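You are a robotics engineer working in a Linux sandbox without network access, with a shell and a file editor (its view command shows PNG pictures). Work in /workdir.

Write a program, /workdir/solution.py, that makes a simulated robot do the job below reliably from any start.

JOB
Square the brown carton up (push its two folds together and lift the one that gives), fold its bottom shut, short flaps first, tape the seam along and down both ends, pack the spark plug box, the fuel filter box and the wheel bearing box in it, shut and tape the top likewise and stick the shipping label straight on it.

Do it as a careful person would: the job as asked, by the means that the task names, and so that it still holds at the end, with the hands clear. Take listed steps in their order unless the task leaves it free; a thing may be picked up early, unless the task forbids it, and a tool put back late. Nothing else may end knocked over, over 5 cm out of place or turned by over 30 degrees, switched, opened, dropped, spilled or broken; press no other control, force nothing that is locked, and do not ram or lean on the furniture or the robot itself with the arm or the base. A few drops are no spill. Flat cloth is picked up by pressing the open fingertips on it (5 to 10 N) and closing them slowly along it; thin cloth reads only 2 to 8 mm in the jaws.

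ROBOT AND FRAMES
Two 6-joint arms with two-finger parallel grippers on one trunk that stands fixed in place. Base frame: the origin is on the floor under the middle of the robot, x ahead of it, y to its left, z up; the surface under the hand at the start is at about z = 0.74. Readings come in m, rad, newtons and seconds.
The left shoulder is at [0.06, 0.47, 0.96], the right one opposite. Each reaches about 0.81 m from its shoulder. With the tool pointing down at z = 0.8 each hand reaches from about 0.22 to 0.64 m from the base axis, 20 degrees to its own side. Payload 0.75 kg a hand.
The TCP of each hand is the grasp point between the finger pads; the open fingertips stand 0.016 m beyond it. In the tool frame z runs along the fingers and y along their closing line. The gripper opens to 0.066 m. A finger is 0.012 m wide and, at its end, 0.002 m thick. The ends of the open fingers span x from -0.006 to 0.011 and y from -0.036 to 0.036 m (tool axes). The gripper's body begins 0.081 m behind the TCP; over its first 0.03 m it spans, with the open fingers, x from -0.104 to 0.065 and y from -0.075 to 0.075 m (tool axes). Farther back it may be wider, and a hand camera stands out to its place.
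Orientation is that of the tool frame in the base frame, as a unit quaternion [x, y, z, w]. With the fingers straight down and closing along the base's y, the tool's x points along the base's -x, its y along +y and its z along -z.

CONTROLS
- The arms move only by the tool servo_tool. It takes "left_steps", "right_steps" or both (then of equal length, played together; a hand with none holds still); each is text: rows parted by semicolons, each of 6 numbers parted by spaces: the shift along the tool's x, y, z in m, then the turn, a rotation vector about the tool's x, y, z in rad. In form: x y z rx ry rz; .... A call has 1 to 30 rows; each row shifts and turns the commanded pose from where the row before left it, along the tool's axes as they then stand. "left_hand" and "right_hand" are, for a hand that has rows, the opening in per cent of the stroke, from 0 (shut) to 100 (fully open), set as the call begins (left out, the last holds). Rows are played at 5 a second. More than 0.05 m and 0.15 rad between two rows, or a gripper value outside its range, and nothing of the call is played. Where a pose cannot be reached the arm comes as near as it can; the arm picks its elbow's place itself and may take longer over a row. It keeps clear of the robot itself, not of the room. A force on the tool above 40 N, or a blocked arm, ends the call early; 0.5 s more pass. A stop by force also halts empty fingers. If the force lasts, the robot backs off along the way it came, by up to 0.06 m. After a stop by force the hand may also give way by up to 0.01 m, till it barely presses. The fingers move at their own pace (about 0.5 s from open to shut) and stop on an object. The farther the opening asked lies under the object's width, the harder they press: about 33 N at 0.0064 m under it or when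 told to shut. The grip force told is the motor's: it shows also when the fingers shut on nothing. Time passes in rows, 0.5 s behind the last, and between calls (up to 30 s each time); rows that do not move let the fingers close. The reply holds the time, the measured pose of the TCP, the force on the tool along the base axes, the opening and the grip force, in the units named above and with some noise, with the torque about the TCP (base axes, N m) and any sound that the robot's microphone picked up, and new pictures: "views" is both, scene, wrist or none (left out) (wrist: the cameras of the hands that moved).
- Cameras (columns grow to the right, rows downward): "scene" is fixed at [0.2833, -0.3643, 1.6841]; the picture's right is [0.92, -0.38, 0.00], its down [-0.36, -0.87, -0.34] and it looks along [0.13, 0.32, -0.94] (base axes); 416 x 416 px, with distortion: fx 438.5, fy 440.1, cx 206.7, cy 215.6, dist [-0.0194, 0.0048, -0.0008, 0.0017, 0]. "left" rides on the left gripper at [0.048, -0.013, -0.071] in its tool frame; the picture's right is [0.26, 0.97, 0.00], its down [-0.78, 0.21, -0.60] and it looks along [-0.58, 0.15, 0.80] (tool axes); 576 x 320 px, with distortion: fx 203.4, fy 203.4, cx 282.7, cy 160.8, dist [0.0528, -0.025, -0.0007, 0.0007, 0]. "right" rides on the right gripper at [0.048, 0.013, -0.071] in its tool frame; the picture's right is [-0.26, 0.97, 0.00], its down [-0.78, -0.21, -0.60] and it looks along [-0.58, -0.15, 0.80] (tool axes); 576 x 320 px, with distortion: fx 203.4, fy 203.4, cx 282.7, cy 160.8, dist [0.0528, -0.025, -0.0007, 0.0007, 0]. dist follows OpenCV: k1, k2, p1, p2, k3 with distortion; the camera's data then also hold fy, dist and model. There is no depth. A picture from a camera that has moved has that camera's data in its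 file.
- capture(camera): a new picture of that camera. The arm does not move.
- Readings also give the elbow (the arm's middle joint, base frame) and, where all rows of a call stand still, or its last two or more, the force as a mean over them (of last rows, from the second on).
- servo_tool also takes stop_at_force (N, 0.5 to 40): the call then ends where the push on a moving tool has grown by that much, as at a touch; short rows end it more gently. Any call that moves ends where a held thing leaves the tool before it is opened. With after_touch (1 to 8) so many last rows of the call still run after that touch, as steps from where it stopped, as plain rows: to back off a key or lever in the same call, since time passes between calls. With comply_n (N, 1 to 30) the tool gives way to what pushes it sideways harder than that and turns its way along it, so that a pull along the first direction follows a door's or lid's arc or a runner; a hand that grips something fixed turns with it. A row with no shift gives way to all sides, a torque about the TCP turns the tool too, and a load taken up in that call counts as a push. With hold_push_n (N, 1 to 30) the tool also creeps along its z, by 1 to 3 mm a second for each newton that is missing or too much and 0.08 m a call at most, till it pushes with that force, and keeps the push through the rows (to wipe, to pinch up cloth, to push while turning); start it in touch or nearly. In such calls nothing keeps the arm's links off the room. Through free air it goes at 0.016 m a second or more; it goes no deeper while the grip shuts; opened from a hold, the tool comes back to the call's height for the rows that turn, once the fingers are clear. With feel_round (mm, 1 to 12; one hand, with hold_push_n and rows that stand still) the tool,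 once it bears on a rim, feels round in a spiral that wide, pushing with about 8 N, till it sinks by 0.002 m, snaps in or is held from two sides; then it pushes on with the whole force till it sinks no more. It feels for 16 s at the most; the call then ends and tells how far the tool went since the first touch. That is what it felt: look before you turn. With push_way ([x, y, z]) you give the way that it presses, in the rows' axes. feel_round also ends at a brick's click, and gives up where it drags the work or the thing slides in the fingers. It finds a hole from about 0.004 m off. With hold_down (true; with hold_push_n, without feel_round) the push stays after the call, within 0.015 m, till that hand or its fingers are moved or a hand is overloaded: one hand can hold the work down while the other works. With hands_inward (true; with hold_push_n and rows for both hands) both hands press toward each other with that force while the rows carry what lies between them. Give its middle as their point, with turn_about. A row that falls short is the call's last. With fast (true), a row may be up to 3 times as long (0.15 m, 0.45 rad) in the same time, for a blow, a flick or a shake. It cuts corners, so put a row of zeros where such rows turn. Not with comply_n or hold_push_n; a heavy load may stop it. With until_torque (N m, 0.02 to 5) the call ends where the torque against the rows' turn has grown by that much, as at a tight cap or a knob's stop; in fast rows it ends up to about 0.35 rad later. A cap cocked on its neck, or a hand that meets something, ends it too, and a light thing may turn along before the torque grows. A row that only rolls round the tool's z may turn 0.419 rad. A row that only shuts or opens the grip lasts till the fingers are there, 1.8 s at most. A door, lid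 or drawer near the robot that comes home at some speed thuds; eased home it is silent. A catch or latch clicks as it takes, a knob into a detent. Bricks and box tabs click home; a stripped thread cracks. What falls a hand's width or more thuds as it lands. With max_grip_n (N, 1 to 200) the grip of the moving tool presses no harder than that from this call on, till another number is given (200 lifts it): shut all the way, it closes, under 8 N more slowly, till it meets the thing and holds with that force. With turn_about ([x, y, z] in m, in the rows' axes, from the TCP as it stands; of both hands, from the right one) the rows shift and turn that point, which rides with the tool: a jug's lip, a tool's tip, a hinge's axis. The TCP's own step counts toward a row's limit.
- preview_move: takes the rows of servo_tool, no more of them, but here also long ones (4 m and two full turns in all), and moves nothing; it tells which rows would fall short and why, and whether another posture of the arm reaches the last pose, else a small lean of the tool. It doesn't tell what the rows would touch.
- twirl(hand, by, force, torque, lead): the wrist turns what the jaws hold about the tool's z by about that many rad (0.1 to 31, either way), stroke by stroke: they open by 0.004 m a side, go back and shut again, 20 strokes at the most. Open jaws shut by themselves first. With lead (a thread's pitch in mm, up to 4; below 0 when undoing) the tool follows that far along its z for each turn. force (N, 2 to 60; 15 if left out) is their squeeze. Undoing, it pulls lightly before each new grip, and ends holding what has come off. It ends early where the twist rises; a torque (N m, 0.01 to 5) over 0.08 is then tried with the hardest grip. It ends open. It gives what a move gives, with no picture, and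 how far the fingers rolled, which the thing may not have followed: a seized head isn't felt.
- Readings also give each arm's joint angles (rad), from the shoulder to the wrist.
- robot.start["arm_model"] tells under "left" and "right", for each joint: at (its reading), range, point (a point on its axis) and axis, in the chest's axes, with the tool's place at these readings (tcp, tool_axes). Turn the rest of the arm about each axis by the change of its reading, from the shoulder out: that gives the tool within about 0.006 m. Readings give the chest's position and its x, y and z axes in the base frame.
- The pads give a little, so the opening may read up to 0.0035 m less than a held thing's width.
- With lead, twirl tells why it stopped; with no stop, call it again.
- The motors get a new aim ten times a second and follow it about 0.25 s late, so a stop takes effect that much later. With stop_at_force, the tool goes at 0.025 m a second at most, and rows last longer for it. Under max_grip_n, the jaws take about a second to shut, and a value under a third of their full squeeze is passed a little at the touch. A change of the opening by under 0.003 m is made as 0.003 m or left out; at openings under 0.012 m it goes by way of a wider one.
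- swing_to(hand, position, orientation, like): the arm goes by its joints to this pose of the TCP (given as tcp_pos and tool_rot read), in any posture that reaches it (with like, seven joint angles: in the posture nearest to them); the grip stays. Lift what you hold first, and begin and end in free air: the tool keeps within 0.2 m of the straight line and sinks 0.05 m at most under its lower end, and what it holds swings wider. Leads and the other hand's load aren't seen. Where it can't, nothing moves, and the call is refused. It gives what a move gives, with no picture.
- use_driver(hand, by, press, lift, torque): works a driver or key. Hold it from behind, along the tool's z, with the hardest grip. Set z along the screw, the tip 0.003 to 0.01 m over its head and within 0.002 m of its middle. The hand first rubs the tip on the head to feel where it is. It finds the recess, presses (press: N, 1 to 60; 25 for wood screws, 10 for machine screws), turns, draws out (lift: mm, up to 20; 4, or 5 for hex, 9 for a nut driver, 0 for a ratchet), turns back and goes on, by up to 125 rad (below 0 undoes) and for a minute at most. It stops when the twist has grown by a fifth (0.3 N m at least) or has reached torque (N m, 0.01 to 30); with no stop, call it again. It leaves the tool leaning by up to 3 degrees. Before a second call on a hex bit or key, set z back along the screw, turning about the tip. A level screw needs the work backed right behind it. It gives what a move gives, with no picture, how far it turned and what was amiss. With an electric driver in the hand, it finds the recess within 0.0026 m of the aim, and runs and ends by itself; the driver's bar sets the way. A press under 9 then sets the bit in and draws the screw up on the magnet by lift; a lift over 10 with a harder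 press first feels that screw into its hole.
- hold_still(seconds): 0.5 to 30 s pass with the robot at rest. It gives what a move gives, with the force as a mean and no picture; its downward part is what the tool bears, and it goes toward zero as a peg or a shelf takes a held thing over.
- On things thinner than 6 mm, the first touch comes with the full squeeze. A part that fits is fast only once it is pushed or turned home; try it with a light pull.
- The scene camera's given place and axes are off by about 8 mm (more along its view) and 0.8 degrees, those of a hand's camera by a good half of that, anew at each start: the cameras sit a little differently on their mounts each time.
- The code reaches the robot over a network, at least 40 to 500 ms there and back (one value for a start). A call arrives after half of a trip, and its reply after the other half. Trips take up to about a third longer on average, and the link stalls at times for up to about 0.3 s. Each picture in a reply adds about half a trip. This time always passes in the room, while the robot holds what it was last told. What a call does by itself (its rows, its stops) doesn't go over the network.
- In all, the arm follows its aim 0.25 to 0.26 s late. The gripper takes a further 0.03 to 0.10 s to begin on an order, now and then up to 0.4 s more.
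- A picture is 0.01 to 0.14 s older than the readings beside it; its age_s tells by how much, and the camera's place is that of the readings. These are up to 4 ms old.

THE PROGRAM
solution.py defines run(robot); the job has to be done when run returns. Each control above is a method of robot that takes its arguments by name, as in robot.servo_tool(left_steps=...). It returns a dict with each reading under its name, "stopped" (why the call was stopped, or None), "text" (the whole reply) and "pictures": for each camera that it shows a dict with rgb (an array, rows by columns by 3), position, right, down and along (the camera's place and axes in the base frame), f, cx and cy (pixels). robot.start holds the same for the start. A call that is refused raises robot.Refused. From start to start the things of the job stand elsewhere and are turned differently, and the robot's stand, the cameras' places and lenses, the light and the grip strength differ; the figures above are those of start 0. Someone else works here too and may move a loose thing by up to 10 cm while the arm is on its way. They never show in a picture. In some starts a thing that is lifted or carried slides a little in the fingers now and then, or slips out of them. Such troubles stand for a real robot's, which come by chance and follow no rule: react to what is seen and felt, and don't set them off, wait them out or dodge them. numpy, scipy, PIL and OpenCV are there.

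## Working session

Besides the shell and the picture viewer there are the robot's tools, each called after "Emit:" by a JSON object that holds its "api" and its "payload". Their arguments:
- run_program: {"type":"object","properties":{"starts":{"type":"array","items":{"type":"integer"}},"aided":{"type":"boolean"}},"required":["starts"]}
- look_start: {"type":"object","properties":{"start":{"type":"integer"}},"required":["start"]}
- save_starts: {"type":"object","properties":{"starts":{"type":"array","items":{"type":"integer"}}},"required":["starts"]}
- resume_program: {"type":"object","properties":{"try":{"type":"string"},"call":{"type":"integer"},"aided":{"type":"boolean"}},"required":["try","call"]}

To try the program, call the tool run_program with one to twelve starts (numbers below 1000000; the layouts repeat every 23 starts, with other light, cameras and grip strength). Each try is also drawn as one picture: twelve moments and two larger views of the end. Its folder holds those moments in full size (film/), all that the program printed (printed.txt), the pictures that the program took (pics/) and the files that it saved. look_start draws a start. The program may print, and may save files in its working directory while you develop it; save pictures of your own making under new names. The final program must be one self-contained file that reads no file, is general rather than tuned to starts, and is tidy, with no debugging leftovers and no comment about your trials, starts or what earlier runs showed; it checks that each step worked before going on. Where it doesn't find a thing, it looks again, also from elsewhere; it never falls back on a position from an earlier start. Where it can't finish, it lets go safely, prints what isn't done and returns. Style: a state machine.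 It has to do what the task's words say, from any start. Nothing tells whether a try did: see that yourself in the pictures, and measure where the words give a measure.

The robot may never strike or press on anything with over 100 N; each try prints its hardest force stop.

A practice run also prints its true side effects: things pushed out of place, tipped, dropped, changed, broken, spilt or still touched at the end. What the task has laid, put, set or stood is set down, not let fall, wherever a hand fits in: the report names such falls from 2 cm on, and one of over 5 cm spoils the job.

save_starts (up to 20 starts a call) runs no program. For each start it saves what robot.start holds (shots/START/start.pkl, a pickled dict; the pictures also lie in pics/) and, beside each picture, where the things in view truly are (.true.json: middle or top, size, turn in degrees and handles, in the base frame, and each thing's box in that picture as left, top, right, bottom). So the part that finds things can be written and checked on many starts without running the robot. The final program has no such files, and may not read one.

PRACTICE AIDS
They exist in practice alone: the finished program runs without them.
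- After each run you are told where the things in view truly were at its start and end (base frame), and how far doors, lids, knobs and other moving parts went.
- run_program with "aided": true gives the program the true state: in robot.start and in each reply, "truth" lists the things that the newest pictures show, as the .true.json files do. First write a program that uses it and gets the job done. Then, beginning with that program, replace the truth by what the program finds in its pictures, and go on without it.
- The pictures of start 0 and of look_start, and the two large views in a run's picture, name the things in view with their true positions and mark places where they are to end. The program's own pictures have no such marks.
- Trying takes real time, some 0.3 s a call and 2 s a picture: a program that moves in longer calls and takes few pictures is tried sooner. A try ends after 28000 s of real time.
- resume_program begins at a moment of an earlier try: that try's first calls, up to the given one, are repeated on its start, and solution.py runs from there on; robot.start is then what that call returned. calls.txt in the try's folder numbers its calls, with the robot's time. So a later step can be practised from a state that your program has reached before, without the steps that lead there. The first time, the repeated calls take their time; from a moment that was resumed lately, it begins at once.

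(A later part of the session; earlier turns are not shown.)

```bash
cd /workdir && ls -la . src dev | head -150
```

```text
.:
total 56
drwxr-xr-x  9 agent agent 4096 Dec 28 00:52 .
drwxr-xr-x 22 root  root  4096 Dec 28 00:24 ..
drwxr-xr-x  3 agent agent 4096 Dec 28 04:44 dev
-rw-r--r--  1 agent agent  694 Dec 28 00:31 kin0.py
drwxr-xr-x  2 agent agent 4096 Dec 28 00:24 pics
drwxr-xr-x 89 agent agent 4096 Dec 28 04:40 runs
drwxr-xr-x 25 agent agent 4096 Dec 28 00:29 shots
-rw-r--r--  1 agent agent  253 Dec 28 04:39 solution.py
drwxr-xr-x  2 agent agent 4096 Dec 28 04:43 src
drwxr-xr-x  3 agent agent 4096 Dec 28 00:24 start0
-rw-r--r--  1 agent agent  817 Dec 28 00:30 tab.py
drwxr-xr-x  2 agent agent 4096 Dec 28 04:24 v

dev:
total 404
drwxr-xr-x 3 agent agent  4096 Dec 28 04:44 .
drwxr-xr-x 9 agent agent  4096 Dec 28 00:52 ..
drwxr-xr-x 2 agent agent  4096 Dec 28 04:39 __pycache__
-rw-r--r-- 1 agent agent  2011 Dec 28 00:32 base.py
-rw-r--r-- 1 agent agent  1287 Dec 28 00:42 bot.py
-rw-r--r-- 1 agent agent  1846 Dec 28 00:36 cam.py
-rw-r--r-- 1 agent agent   588 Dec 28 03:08 crop.py
-rw-r--r-- 1 agent agent  3055 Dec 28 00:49 design.py
-rw-r--r-- 1 agent agent  2071 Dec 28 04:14 dry.py
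-rw-r--r-- 1 agent agent  1384 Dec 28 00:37 e1.py
-rw-r--r-- 1 agent agent   683 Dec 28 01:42 e10.py
-rw-r--r-- 1 agent agent  1126 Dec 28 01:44 e11.py
-rw-r--r-- 1 agent agent  1006 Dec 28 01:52 e12.py
-rw-r--r-- 1 agent agent  2220 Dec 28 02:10 e13.py
-rw-r--r-- 1 agent agent  1910 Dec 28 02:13 e14.py
-rw-r--r-- 1 agent agent  2830 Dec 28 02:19 e15.py
-rw-r--r-- 1 agent agent  1433 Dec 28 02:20 e16.py
-rw-r--r-- 1 agent agent  2004 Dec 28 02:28 e17.py
-rw-r--r-- 1 agent agent  2348 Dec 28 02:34 e18.py
-rw-r--r-- 1 agent agent   978 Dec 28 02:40 e19.py
-rw-r--r-- 1 agent agent   535 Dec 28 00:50 e2.py
-rw-r--r-- 1 agent agent  1729 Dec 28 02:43 e20.py
-rw-r--r-- 1 agent agent  1896 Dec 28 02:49 e21.py
-rw-r--r-- 1 agent agent  1170 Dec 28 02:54 e22.py
-rw-r--r-- 1 agent agent  1240 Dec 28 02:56 e23.py
-rw-r--r-- 1 agent agent   994 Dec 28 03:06 e24.py
-rw-r--r-- 1 agent agent  1005 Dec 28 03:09 e25.py
-rw-r--r-- 1 agent agent  1522 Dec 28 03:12 e26.py
-rw-r--r-- 1 agent agent  1495 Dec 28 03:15 e27.py
-rw-r--r-- 1 agent agent  1163 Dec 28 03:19 e28.py
-rw-r--r-- 1 agent agent  1394 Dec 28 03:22 e29.py
-rw-r--r-- 1 agent agent   866 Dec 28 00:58 e3.py
-rw-r--r-- 1 agent agent  1221 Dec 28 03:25 e30.py
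-rw-r--r-- 1 agent agent  1169 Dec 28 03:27 e31.py
-rw-r--r-- 1 agent agent  2162 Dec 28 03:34 e32.py
-rw-r--r-- 1 agent agent  2246 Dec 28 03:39 e33.py
-rw-r--r-- 1 agent agent  2642 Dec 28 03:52 e34.py
-rw-r--r-- 1 agent agent  3242 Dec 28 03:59 e35.py
-rw-r--r-- 1 agent agent  1830 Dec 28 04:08 e36.py
-rw-r--r-- 1 agent agent  1215 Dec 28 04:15 e37.py
-rw-r--r-- 1 agent agent   971 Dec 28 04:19 e38.py
-rw-r--r-- 1 agent agent  1332 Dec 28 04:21 e39.py
-rw-r--r-- 1 agent agent  1607 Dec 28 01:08 e4.py
-rw-r--r-- 1 agent agent   207 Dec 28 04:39 e40.py
-rw-r--r-- 1 agent agent  1320 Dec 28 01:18 e5.py
-rw-r--r-- 1 agent agent  2577 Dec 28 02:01 e6.py
-rw-r--r-- 1 agent agent  1996 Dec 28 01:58 e7.py
-rw-r--r-- 1 agent agent  1152 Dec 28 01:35 e8.py
-rw-r--r-- 1 agent agent  1391 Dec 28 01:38 e9.py
-rw-r--r-- 1 agent agent   789 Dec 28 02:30 felt.py
-rw-r--r-- 1 agent agent  2670 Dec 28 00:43 fit1.py
-rw-r--r-- 1 agent agent   883 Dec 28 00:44 fric.py
-rw-r--r-- 1 agent agent  2976 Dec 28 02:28 geo.py
-rw-r--r-- 1 agent agent  3832 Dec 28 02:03 harness.py
-rwxr-xr-x 1 agent agent   177 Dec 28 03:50 lg.sh
-rw-r--r-- 1 agent agent  1031 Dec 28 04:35 load.py
-rw-r--r-- 1 agent agent  1360 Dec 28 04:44 mkworlds.py
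-rw-r--r-- 1 agent agent   732 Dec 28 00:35 mont.py
-rw-r--r-- 1 agent agent   988 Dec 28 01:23 ortho.py
-rw-r--r-- 1 agent agent  3381 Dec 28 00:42 pnp.py
-rw-r--r-- 1 agent agent   814 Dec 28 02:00 s1.py
-rw-r--r-- 1 agent agent   967 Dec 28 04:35 show.py
-rw-r--r-- 1 agent agent  6522 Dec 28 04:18 steps.py
-rw-r--r-- 1 agent agent   971 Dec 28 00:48 t1.py
-rw-r--r-- 1 agent agent  1240 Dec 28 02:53 t10.py
-rw-r--r-- 1 agent agent   635 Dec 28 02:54 t11.py
-rw-r--r-- 1 agent agent   931 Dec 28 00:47 t2.py
-rw-r--r-- 1 agent agent   742 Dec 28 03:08 t20.py
-rw-r--r-- 1 agent agent   638 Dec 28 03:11 t21.py
-rw-r--r-- 1 agent agent   707 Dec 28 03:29 t22.py
-rw-r--r-- 1 agent agent   877 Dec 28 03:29 t23.py
-rw-r--r-- 1 agent agent   903 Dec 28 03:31 t24.py
-rw-r--r-- 1 agent agent   770 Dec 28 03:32 t25.py
-rw-r--r-- 1 agent agent   743 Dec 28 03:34 t26.py
-rw-r--r-- 1 agent agent   844 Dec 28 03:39 t27.py
-rw-r--r-- 1 agent agent  1178 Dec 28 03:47 t28.py
-rw-r--r-- 1 agent agent   374 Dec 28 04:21 t29.py
-rw-r--r-- 1 agent agent   874 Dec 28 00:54 t3.py
-rw-r--r-- 1 agent agent   491 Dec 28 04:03 t30.py
-rw-r--r-- 1 agent agent   475 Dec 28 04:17 t31.py
-rw-r--r-- 1 agent agent  1282 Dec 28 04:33 t32.py
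-rw-r--r-- 1 agent agent  1258 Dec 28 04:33 t33.py
-rw-r--r-- 1 agent agent  1599 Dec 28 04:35 t34.py
-rw-r--r-- 1 agent agent  1791 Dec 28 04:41 t35.py
-rw-r--r-- 1 agent agent   374 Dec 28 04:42 t36.py
-rw-r--r-- 1 agent agent  2058 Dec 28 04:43 t37.py
-rw-r--r-- 1 agent agent  1072 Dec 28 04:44 t38.py
-rw-r--r-- 1 agent agent   911 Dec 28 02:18 t4.py
-rw-r--r-- 1 agent agent   537 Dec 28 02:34 t5.py
-rw-r--r-- 1 agent agent  1170 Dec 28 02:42 t6.py
-rw-r--r-- 1 agent agent   626 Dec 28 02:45 t7.py
-rw-r--r-- 1 agent agent   309 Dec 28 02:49 t8.py
-rw-r--r-- 1 agent agent  1103 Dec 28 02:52 t9.py
-rw-r--r-- 1 agent agent  1159 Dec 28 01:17 truth0.py
-rwxr-xr-x 1 agent agent   146 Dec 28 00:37 use.sh
-rw-r--r-- 1 agent agent  1739 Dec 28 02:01 world.py
-rw-r--r-- 1 agent agent 14818 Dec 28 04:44 worlds.pkl

src:
total 76
drwxr-xr-x 2 agent agent  4096 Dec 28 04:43 .
drwxr-xr-x 9 agent agent  4096 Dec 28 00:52 ..
-rw-r--r-- 1 agent agent 21640 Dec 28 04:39 p1_core.py
-rw-r--r-- 1 agent agent 10898 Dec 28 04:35 p2_survey.py
-rw-r--r-- 1 agent agent  9855 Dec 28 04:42 p3_sight.py
-rw-r--r-- 1 agent agent  3186 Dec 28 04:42 p4_things.py
-rw-r--r-- 1 agent agent  6721 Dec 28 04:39 p5_cell.py
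-rw-r--r-- 1 agent agent  5718 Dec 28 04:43 p6_grips.py
```

```bash
cd /workdir && cat src/p1_core.py
```

```text
import itertools
import math
from functools import cached_property, lru_cache

import cv2
import numpy as np
from scipy.interpolate import make_interp_spline
from scipy.spatial.distance import cdist
from scipy.spatial.transform import Rotation

DEG = math.pi / 180
X, Y, Z = np.eye(3)
DOWN = np.diag([-1.0, 1.0, -1.0])
TABLE = 0.74
BOARD_TOP = TABLE + 0.006
TIP = 0.016                      # fingertips beyond the TCP
STROKE = 0.066
UNCLEAR, MAT, TAN, RED, GREEN, BLUE, ORANGE, WHITE = range(8)      # colours; MAT is that of the table


class Trouble(Exception):
    """A step did not work out."""


class Lost(Trouble):
    """What the fingers held has left them."""


# ---------------------------------------------------------------- geometry

def vec(*a):
    return np.array(a, float)


def unit(v):
    v = np.asarray(v, float)
    return v / np.linalg.norm(v)


def wrap(a, period=2 * math.pi):
    return (a + period / 2) % period - period / 2


def turn(v):
    """Rotation matrix of a rotation vector."""
    return cv2.Rodrigues(np.asarray(v, float).copy())[0]


def rotvec(R):
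    return Rotation.from_matrix(R).as_rotvec()


def rx(a):
    c, s = math.cos(a), math.sin(a)
    return np.array([[1, 0, 0], [0, c, -s], [0, s, c]])


def ry(a):
    c, s = math.cos(a), math.sin(a)
    return np.array([[c, 0, s], [0, 1, 0], [-s, 0, c]])


def rz(a):
    c, s = math.cos(a), math.sin(a)
    return np.array([[c, -s, 0], [s, c, 0], [0, 0, 1]])


def aim(z, x):
    """Rotation whose z is given and whose x lies as near to the given one as it can."""
    z = unit(z)
    x = unit(x - z * (z @ x))
    return np.column_stack([x, np.cross(z, x), z])


class Pose:
    def __init__(self, p=(0, 0, 0), R=None):
        self.p = np.array(p, float)
        self.R = np.eye(3) if R is None else np.array(R, float)

    def __matmul__(self, other):
        if isinstance(other, Pose):
            return Pose(self.p + self.R @ other.p, self.R @ other.R)
        return np.asarray(other, float) @ self.R.T + self.p

    def inv(self):
        return Pose(-self.R.T @ self.p, self.R.T)

    def shifted(self, d):
        return Pose(self.p + d, self.R)

    def back(self, d):
        return self.shifted(-d * self.R[:, 2])

    def toward(self, other, t):
        return Pose(self.p + t * (other.p - self.p), self.R @ turn(t * rotvec(self.R.T @ other.R)))

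    def gap(self, other):
        return np.linalg.norm(other.p - self.p), np.linalg.norm(rotvec(self.R.T @ other.R))

    @property
    def yaw(self):
        return math.atan2(self.R[1, 0], self.R[0, 0])


def nudge(v):
    return Pose(v[:3], turn(v[3:6]))


def flat(x, y, yaw, z=0.0):
    return Pose((x, y, z), rz(yaw))


def tip_at(p, R):
    """Pose of the TCP that puts the middle of the fingertips at p."""
    return Pose(p, R).back(TIP)


def lattice(low, high, step=0.02):
    axes = [np.linspace(a, b, math.ceil((b - a) / step) + 1) for a, b in zip(low, high)]
    return np.stack(np.meshgrid(*axes, indexing="ij"), -1).reshape(-1, 3)


def finger_points(width):
    """Points on the edges of both fingers, in the tool frame."""
    return np.array([(x, side * (width / 2 + y), TIP - 0.071 * t)
                     for t in np.linspace(0, 1, 8) for side in (1, -1)
                     for x in (-0.002 - 0.022 * t, 0.010 + 0.02 * t) for y in (0, 0.002 + 0.025 * t)])


HAND_BODY = np.vstack([lattice((-0.03, -0.075, -0.105), (0.03, 0.075, -0.075)),
                       lattice((0.04, -0.027, -0.09), (0.064, 0.027, -0.066)),
                       lattice((-0.11, -0.022, -0.14), (-0.06, 0.022, -0.09)),
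                       lattice((-0.033, -0.033, -0.23), (0.033, 0.033, -0.105), 0.033)])


# ---------------------------------------------------------------- arms

class Arm:
    """Kinematics of one arm, with the errors that the survey finds in its readings."""

    LIMITS = np.array([[-3.054, 3.054], [-1.815, 1.2217], [0.2, 3.106],
                       [-3.054, 3.054], [-1.83, 2.199], [-3.054, 3.054]])
    UPPER, FORE, HAND = vec(0.0596, 0, 0.3), 0.3, 0.1998
    SOFTNESS = vec(0.38, 0.205, 0.17, 0.68, 0.3, 3.5) * DEG        # per N m
    push = np.zeros(3)                                             # force that is to be exerted ...
    probe = TIP * Z                                                # ... by this point of the tool frame
    load = (0.0, np.zeros(3))                                      # mass and centre of what the hand carries

    def __init__(self, name):
        self.name = name
        self.side = 1 if name == "left" else -1
        self.shoulder = vec(0.06, 0.47 * self.side, 0.96)
        self.errors = np.zeros(18)        # joint zeros, place of the base, seat of the camera
        self.q = self.goal = self.sent = None
        self.width = STROKE
        self.drift = np.zeros(6)          # what the model of sag and friction misses
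        self.slack = np.zeros(6)          # side of its friction that each joint rests on
        self.seat = None                  # pose of the hand's camera in the tool frame
        self.held = None                  # the thing in the fingers

    def chain(self, q):
        """Nominal tool pose, and a point and the direction of each joint's axis."""
        s = -self.side
        R0 = rz(s * q[0])
        R1 = R0 @ ry(q[1])
        R2 = R1 @ ry(q[2])
        R3 = R2 @ rz(s * q[3])
        R4 = R3 @ ry(q[4])
        elbow = self.shoulder + R1 @ self.UPPER
        wrist = elbow + R2[:, 2] * self.FORE
        tool = Pose(wrist + R4[:, 2] * self.HAND, R4 @ rz(s * q[5]))
        points = np.array([self.shoulder, self.shoulder, elbow, wrist, wrist, wrist])
        axes = np.array([s * Z, R0[:, 1], R0[:, 1], s * R2[:, 2], R3[:, 1], s * R4[:, 2]])
        return tool, points, axes

    def base(self, errors):
        R = turn(errors[9:12])
        return Pose(self.shoulder + errors[6:9] - R @ self.shoulder, R)

    def fk(self, q, errors=None):
        errors = self.errors if errors is None else errors
        return self.base(errors) @ self.chain(q + errors[:6])[0]

    @property
    def wrist(self):
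        """The way that the wrist is bent: 1 or -1."""
        return 1 if self.goal is None or self.goal[4] > 0 else -1

    def ik(self, pose, wrist=None):
        """Joint readings that put the tool at the pose, or None."""
        q = self.solve(self.base(self.errors).inv() @ pose, wrist or self.wrist)
        return None if q is None else q - self.errors[:6]

    def solve(self, pose, wrist):
        s = -self.side
        w = pose.p - pose.R[:, 2] * self.HAND - self.shoulder
        upper, crook = np.linalg.norm(self.UPPER), math.atan2(self.UPPER[0], self.UPPER[2])
        c = (w @ w - upper ** 2 - self.FORE ** 2) / (2 * upper * self.FORE)
        if abs(c) > 1:
            return None
        bend, swing = math.acos(c), math.atan2(w[1], w[0])
        lean = (math.atan2(math.hypot(w[0], w[1]), w[2]) - crook
                - math.atan2(self.FORE * math.sin(bend), upper + self.FORE * c))
        M = (rz(swing) @ ry(lean + bend + crook)).T @ pose.R
        return vec(s * swing, lean, bend + crook, s * math.atan2(wrist * M[1, 2], wrist * M[0, 2]),
                   wrist * math.acos(min(1.0, max(-1.0, M[2, 2]))), s * math.atan2(wrist * M[2, 1], -wrist * M[2, 0]))

    def room(self, pose, wrist=None):
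        """Angle left before the nearest joint stop or a straight wrist; below 0 if the pose is out of reach."""
        q = self.ik(pose, wrist)
        if q is None:
            return -1.0
        return min(abs(q[4]) - 0.12, *(q - self.LIMITS[:, 0]), *(self.LIMITS[:, 1] - q))

    def bulk(self, q, width=None):
        """Points on the hand and its load, then on the axis of the forearm, with the radius at each."""
        tool, joints, _ = self.chain(q + self.errors[:6])
        hand = np.vstack([HAND_BODY, finger_points(self.width if width is None else width)]
                         + ([self.held.hold @ self.held.cloud] if self.held else []))
        points = self.base(self.errors) @ np.vstack([tool @ hand, np.linspace(joints[2], joints[3], 10)])
        return points, np.r_[np.zeros(len(hand)), np.full(10, 0.035)]

    def give(self, q):
        """Sag and friction band of each joint, in rad."""
        tool, points, axes = self.chain(q)
        elbow, wrist = points[2], points[3]
        load = np.zeros(6)
        for mass, centre, borne in ((0.8, 0.3 * self.shoulder + 0.7 * elbow, 2),
                                    (0.73, 0.38 * elbow + 0.62 * wrist, 3),
                                    (0.72, wrist + tool.R @ vec(-0.01, 0, 0.069), 6)):
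            moments = np.cross(centre - points[:borne], -9.81 * mass * Z)
            load[:borne] += (moments * axes[:borne]).sum(1)
        sag = vec(0, 0.205, 0.103, 0.8, 0.7, 0) * DEG * load
        for point, force in ((self.probe, self.push), (self.load[1], 9.81 * self.load[0] * Z)):
            sag -= self.SOFTNESS * (np.cross(tool @ point - points, force) * axes).sum(1)
        return sag, vec(0.18, 0.68 + 0.07 * abs(load[1]), 0.5, 0.17, 0.3, 0.27) * DEG

    def command(self, q):
        """Nominal pose to ask for, so that the joints come to rest at q."""
        self.slack = np.clip(self.slack + (q - self.goal) / (0.25 * DEG), -1, 1)
        self.goal = q
        sag, band = self.give(q)
        return self.chain(q - sag + band * self.slack + self.drift)[0]

    @property
    def pose(self):
        return self.fk(self.q)

    @property
    def target(self):
        return self.fk(self.goal)

    @property
    def miss(self):
        return self.pose.gap(self.target)[0]


# ---------------------------------------------------------------- cameras

class View:
    """One picture with the pose of its camera."""

    def __init__(self, picture, arm=None, cast=(0, 0, 0)):
        self.rgb = np.asarray(picture["rgb"])
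        self.cast = cast                  # of brightness, red against green and green against blue, as logarithms
        self.focal = vec(picture["f"], picture.get("fy", picture["f"]))
        self.centre = vec(picture["cx"], picture["cy"])
        self.dist = np.asarray(picture.get("dist", np.zeros(5)), float)
        u, _, v = np.linalg.svd(np.column_stack([picture[k] for k in ("right", "down", "along")]))
        self.told = self.pose = Pose(picture["position"], u @ v)
        self.arm = arm
        if arm is not None:
            self.q, self.width = arm.q.copy(), arm.width
            self.seat = arm.seat = arm.chain(self.q)[0].inv() @ self.told

    def placed(self, errors):
        if self.arm is None:
            return self.told @ nudge(errors)
        return self.arm.fk(self.q, errors) @ self.seat @ nudge(errors[12:])

    def project(self, points):
        """Pixels of the points; those behind or far beside the camera land outside the picture."""
        local = (np.asarray(points, float).reshape(-1, 3) - self.pose.p) @ self.pose.R
        x, y = (local[:, :2] / np.maximum(local[:, 2:], 1e-4)).T
        r2 = np.minimum(x * x + y * y, 3.0)
        k1, k2, p1, p2, k3 = self.dist
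        gain = 1 + r2 * (k1 + r2 * (k2 + r2 * k3))
        uv = np.column_stack([x * gain + 2 * p1 * x * y + p2 * (r2 + 2 * x * x),
                              y * gain + 2 * p2 * x * y + p1 * (r2 + 2 * y * y)])
        uv[local[:, 2] < 0.005] = -1e4
        return np.clip(uv * self.focal + self.centre, -1e4, 1e4)

    def sights(self, uv):
        """Unit rays through the pixels, in the camera's frame."""
        K = np.array([[self.focal[0], 0, self.centre[0]], [0, self.focal[1], self.centre[1]], [0, 0, 1]])
        n = cv2.undistortPoints(np.asarray(uv, float).reshape(-1, 1, 2), K, self.dist).reshape(-1, 2)
        rays = np.column_stack([n, np.ones(len(n))])
        return rays / np.linalg.norm(rays, axis=1, keepdims=True)

    def on_level(self, uv, z):
        rays = self.sights(uv) @ self.pose.R.T
        return self.pose.p + rays * ((z - self.pose.p[2]) / rays[:, 2:])

    def shows(self, uv, margin=3):
        return ((uv > margin) & (uv < vec(*self.rgb.shape[1::-1]) - margin)).all(-1)

    @cached_property
    def smooth(self):
        return cv2.GaussianBlur(self.rgb.astype(np.float32), (0, 0), 1.0) + 4

    @property
    def tints(self):
        """Logarithms of the brightness and of the ratios of red to green and of green to blue."""
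        r, g, b = np.moveaxis(np.log(self.smooth), 2, 0)
        return np.stack([g, r - g, g - b], -1) - np.float32(self.cast)

    @cached_property
    def colours(self):
        light, rg, gb = np.moveaxis(self.tints, 2, 0)
        tests = {RED: (rg > 0.45) & (rg > gb + 0.25), ORANGE: (rg > 0.15) & (gb > 0.75),
                 GREEN: (rg < -0.33) & (gb > 0.15), BLUE: (rg < -0.15) & (gb < -0.25),
                 TAN: (rg > 0.03) & (gb > 0.15), MAT: (rg < -0.075) & (abs(gb - 0.09) < 0.17) & (light > 3.8),
                 WHITE: (abs(rg) < 0.09) & (abs(gb) < 0.14) & (light > 4.85)}
        return (np.select(list(tests.values()), list(tests)) * (light > 3.4)).astype(np.uint8)

    @cached_property
    def slopes(self):
        """Slopes of the three colour channels, along the rows and down the columns."""
        return [cv2.Sobel(np.log(self.smooth + 30), cv2.CV_32F, i, 1 - i) / 8 for i in (1, 0)]


def pick(image, uv, how=cv2.INTER_LINEAR):
    """What the image holds at the pixels, which come as rows of pixels."""
    uv = uv.astype(np.float32)
    return cv2.remap(image, uv[..., 0], uv[..., 1], how)


# ---------------------------------------------------------------- motion

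class Body:
    """Moves the arms along paths of true tool poses and takes pictures."""

    ROW = 0.2

    def __init__(self, robot):
        self.robot = robot
        self.left, self.right = Arm("left"), Arm("right")
        self.arms = {"left": self.left, "right": self.right}
        self.scene_errors = np.zeros(6)
        self.casts = {camera: np.zeros(3) for camera in ("scene", "left", "right")}
        self.heard = []
        self.read(robot.start)
        for arm in self.arms.values():
            self.reset(arm)

    def read(self, reply):
        for line in reply.get("text", "").splitlines():
            if line.startswith("heard:"):
                self.heard += [sound.strip() for sound in line[6:].split(",")]
        for name, arm in self.arms.items():
            if name + "_tcp_pos" not in reply:
                continue
            arm.width = float(reply[name + "_grip_width"])
            arm.force = np.array(reply[name + "_ft_force"], float)
            q = np.delete(np.array(reply[name + "_joint angles"], float), 2)
            arm.q = q
        return reply

    def call(self, control, **arguments):
        try:
            return self.read(getattr(self.robot, control)(**arguments))
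        except self.robot.Refused as refusal:
            raise Trouble(f"{control} was refused: {refusal}")

    @staticmethod
    def reset(arm):
        arm.drift, arm.slack, arm.push = np.zeros(6), np.zeros(6), np.zeros(3)
        arm.goal = arm.q.copy()
        arm.sent = arm.command(arm.goal)

    def look(self, camera):
        picture = self.call("capture", camera=camera)
        picture = picture["pictures"][camera] if "pictures" in picture else picture
        view = View(picture, self.arms.get(camera), self.casts[camera])
        view.pose = view.placed(self.scene_errors if view.arm is None else view.arm.errors)
        return view

    def swing(self, arm, q):
        """Goes by the joints, in free air. This also fixes where the commanded pose is."""
        arm.goal = arm.q.copy()
        asked = arm.command(q)
        try:
            reply = self.call("swing_to", hand=arm.name, position=asked.p.tolist(),
                              orientation=Rotation.from_matrix(asked.R).as_quat().tolist(),
                              like=np.insert(q, 2, 0.0).tolist())
        except Trouble:
            self.reset(arm)
            raise
        arm.sent = asked
        self.check(reply, [arm])

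    def check(self, reply, arms):
        if reply.get("stopped"):
            for arm in arms:
                self.reset(arm)
            raise (Lost if "left the tool" in reply["stopped"] else Trouble)(f"the move was stopped: {reply['stopped']}")

    def play(self, joints, push=None, **options):
        """Plays rows of joint readings; joints maps each moving arm to its rows, push to its force at their end or at each."""
        count = len(next(iter(joints.values())))
        ramps = {arm: force if np.ndim(force) == 2 else np.linspace(arm.push, force, count + 1)[1:]
                 for arm, force in (push or {}).items()}
        joints = {**{arm: [arm.goal] * count for arm in ramps}, **joints}
        rows = {arm: [] for arm in joints}
        for n, stations in enumerate(zip(*joints.values())):
            steps = {}
            for arm, q in zip(joints, stations):
                if arm in ramps:
                    arm.push = ramps[arm][n]
                asked = arm.command(q)
                steps[arm], arm.sent = arm.sent.inv() @ asked, asked
            gaps = np.array([Pose().gap(step) for step in steps.values()])
            parts = max(1, math.ceil((gaps / (0.049, 0.148)).max()))
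            for arm, step in steps.items():
                spin = rotvec(step.R) / parts
                rows[arm] += [np.r_[turn(-i * spin) @ step.p / parts, spin] for i in range(parts)]
        for first in range(0, len(next(iter(rows.values()))), 30):
            texts = {arm.name + "_steps": "; ".join(" ".join(f"{v:.6f}" for v in row) for row in part[first:first + 30])
                     for arm, part in rows.items()}
            self.check(self.call("servo_tool", views="none", **texts, **options), joints)

    def move(self, paths, speed=0.12, spin=0.5, push=None, **options):
        """Follows straight lines through the poses; paths maps each moving arm to as many of them."""
        paths = {arm: [path] if isinstance(path, Pose) else list(path) for arm, path in paths.items()}
        joints = {arm: [] for arm in paths}
        last = {arm: arm.target for arm in paths}
        arrivals = [0]
        for goals in zip(*paths.values()):
            gaps = [last[arm].gap(goal) for arm, goal in zip(paths, goals)]
            count = max(1, *(math.ceil(max(d / speed, a / spin) / self.ROW - 1e-6) for d, a in gaps))
            for arm, goal in zip(paths, goals):
                for i in range(1, count + 1):
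                    pose = last[arm].toward(goal, i / count)
                    q = arm.ik(pose)
                    if arm.room(pose) < 0 or abs(q - (joints[arm] or [arm.goal])[-1]).max() > 1.0:
                        raise Trouble(f"the {arm.name} arm cannot follow a path near {pose.p.round(3)}")
                    joints[arm].append(q)
                last[arm] = goal
            arrivals.append(arrivals[-1] + count)
        push = {arm: force if np.ndim(force) == 1 else make_interp_spline(arrivals, [arm.push, *force], 1)(
            np.arange(arrivals[-1]) + 1) for arm, force in (push or {}).items()}
        self.play(joints, push, **options)

    def sweep(self, routes, **options):
        """Goes straight through joint space; routes maps each moving arm to the postures it passes."""
        for arm in routes:
            arm.drift = np.zeros(6)
        self.play(self.paced(routes), **options)

    def paced(self, routes):
        """As many rows of joint readings for each arm, from where it is through the postures of its route."""
        timed = {}
        for arm, route in routes.items():
            stops = [arm.goal, *np.reshape(route, (-1, 6))]
            fine = np.vstack([arm.goal] + [np.linspace(a, b, 13)[1:] for a, b in zip(stops, stops[1:])])
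            poses = [arm.fk(q) for q in fine]
            gaps = np.column_stack([[a.gap(b) for a, b in zip(poses, poses[1:])], abs(np.diff(fine, axis=0)).max(1)])
            paces = (0.14, 0.5, 0.9) if arm.held else (0.22, 0.68, 1.2)
            timed[arm] = np.r_[0, np.cumsum((gaps / paces).max(1) + 1e-6)], fine
        count = math.ceil(max(times[-1] for times, _ in timed.values()) / self.ROW)
        return {arm: make_interp_spline(times, fine, 1)(np.linspace(0, times[-1], count + 1)[1:])
                for arm, (times, fine) in timed.items()}

    def settle(self, *arms, within=0.0015, tries=3):
        """Takes up what sag and friction have left, in free air."""
        if any(arm.miss > 0.011 for arm in arms):
            raise Trouble("a hand is held up by something")
        for _ in range(tries):
            off = [arm for arm in arms if arm.miss > within]
            if not off:
                return
            for arm in off:
                miss = arm.goal - arm.q
                far = abs(miss) > 0.12 * DEG
                onward = far & (np.sign(miss) * arm.slack > 0.5)
                arm.drift += np.where(onward, 1.0, 0.6 * far) * miss
                arm.slack = np.where(far, np.sign(miss), arm.slack)
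            self.play({arm: [arm.goal] for arm in off})

    def press(self, push, rows=4):
        """Changes the force that the fingertips exert where they are."""
        for arm, force in push.items():
            before, sag = arm.push, arm.give(arm.goal)[0]
            arm.push = force
            arm.slack = np.clip(arm.slack + (sag - arm.give(arm.goal)[0]) / (0.25 * DEG), -1, 1)
            arm.push = before
        self.play({arm: [arm.goal] * rows for arm in push}, push)

    def grip(self, arm, width, force=200):
        """Sets the opening and waits for the fingers."""
        self.play({arm: [arm.goal] * 3}, max_grip_n=force,
                  **{arm.name + "_hand": float(np.clip(100 * width / STROKE, 0, 100))})
```

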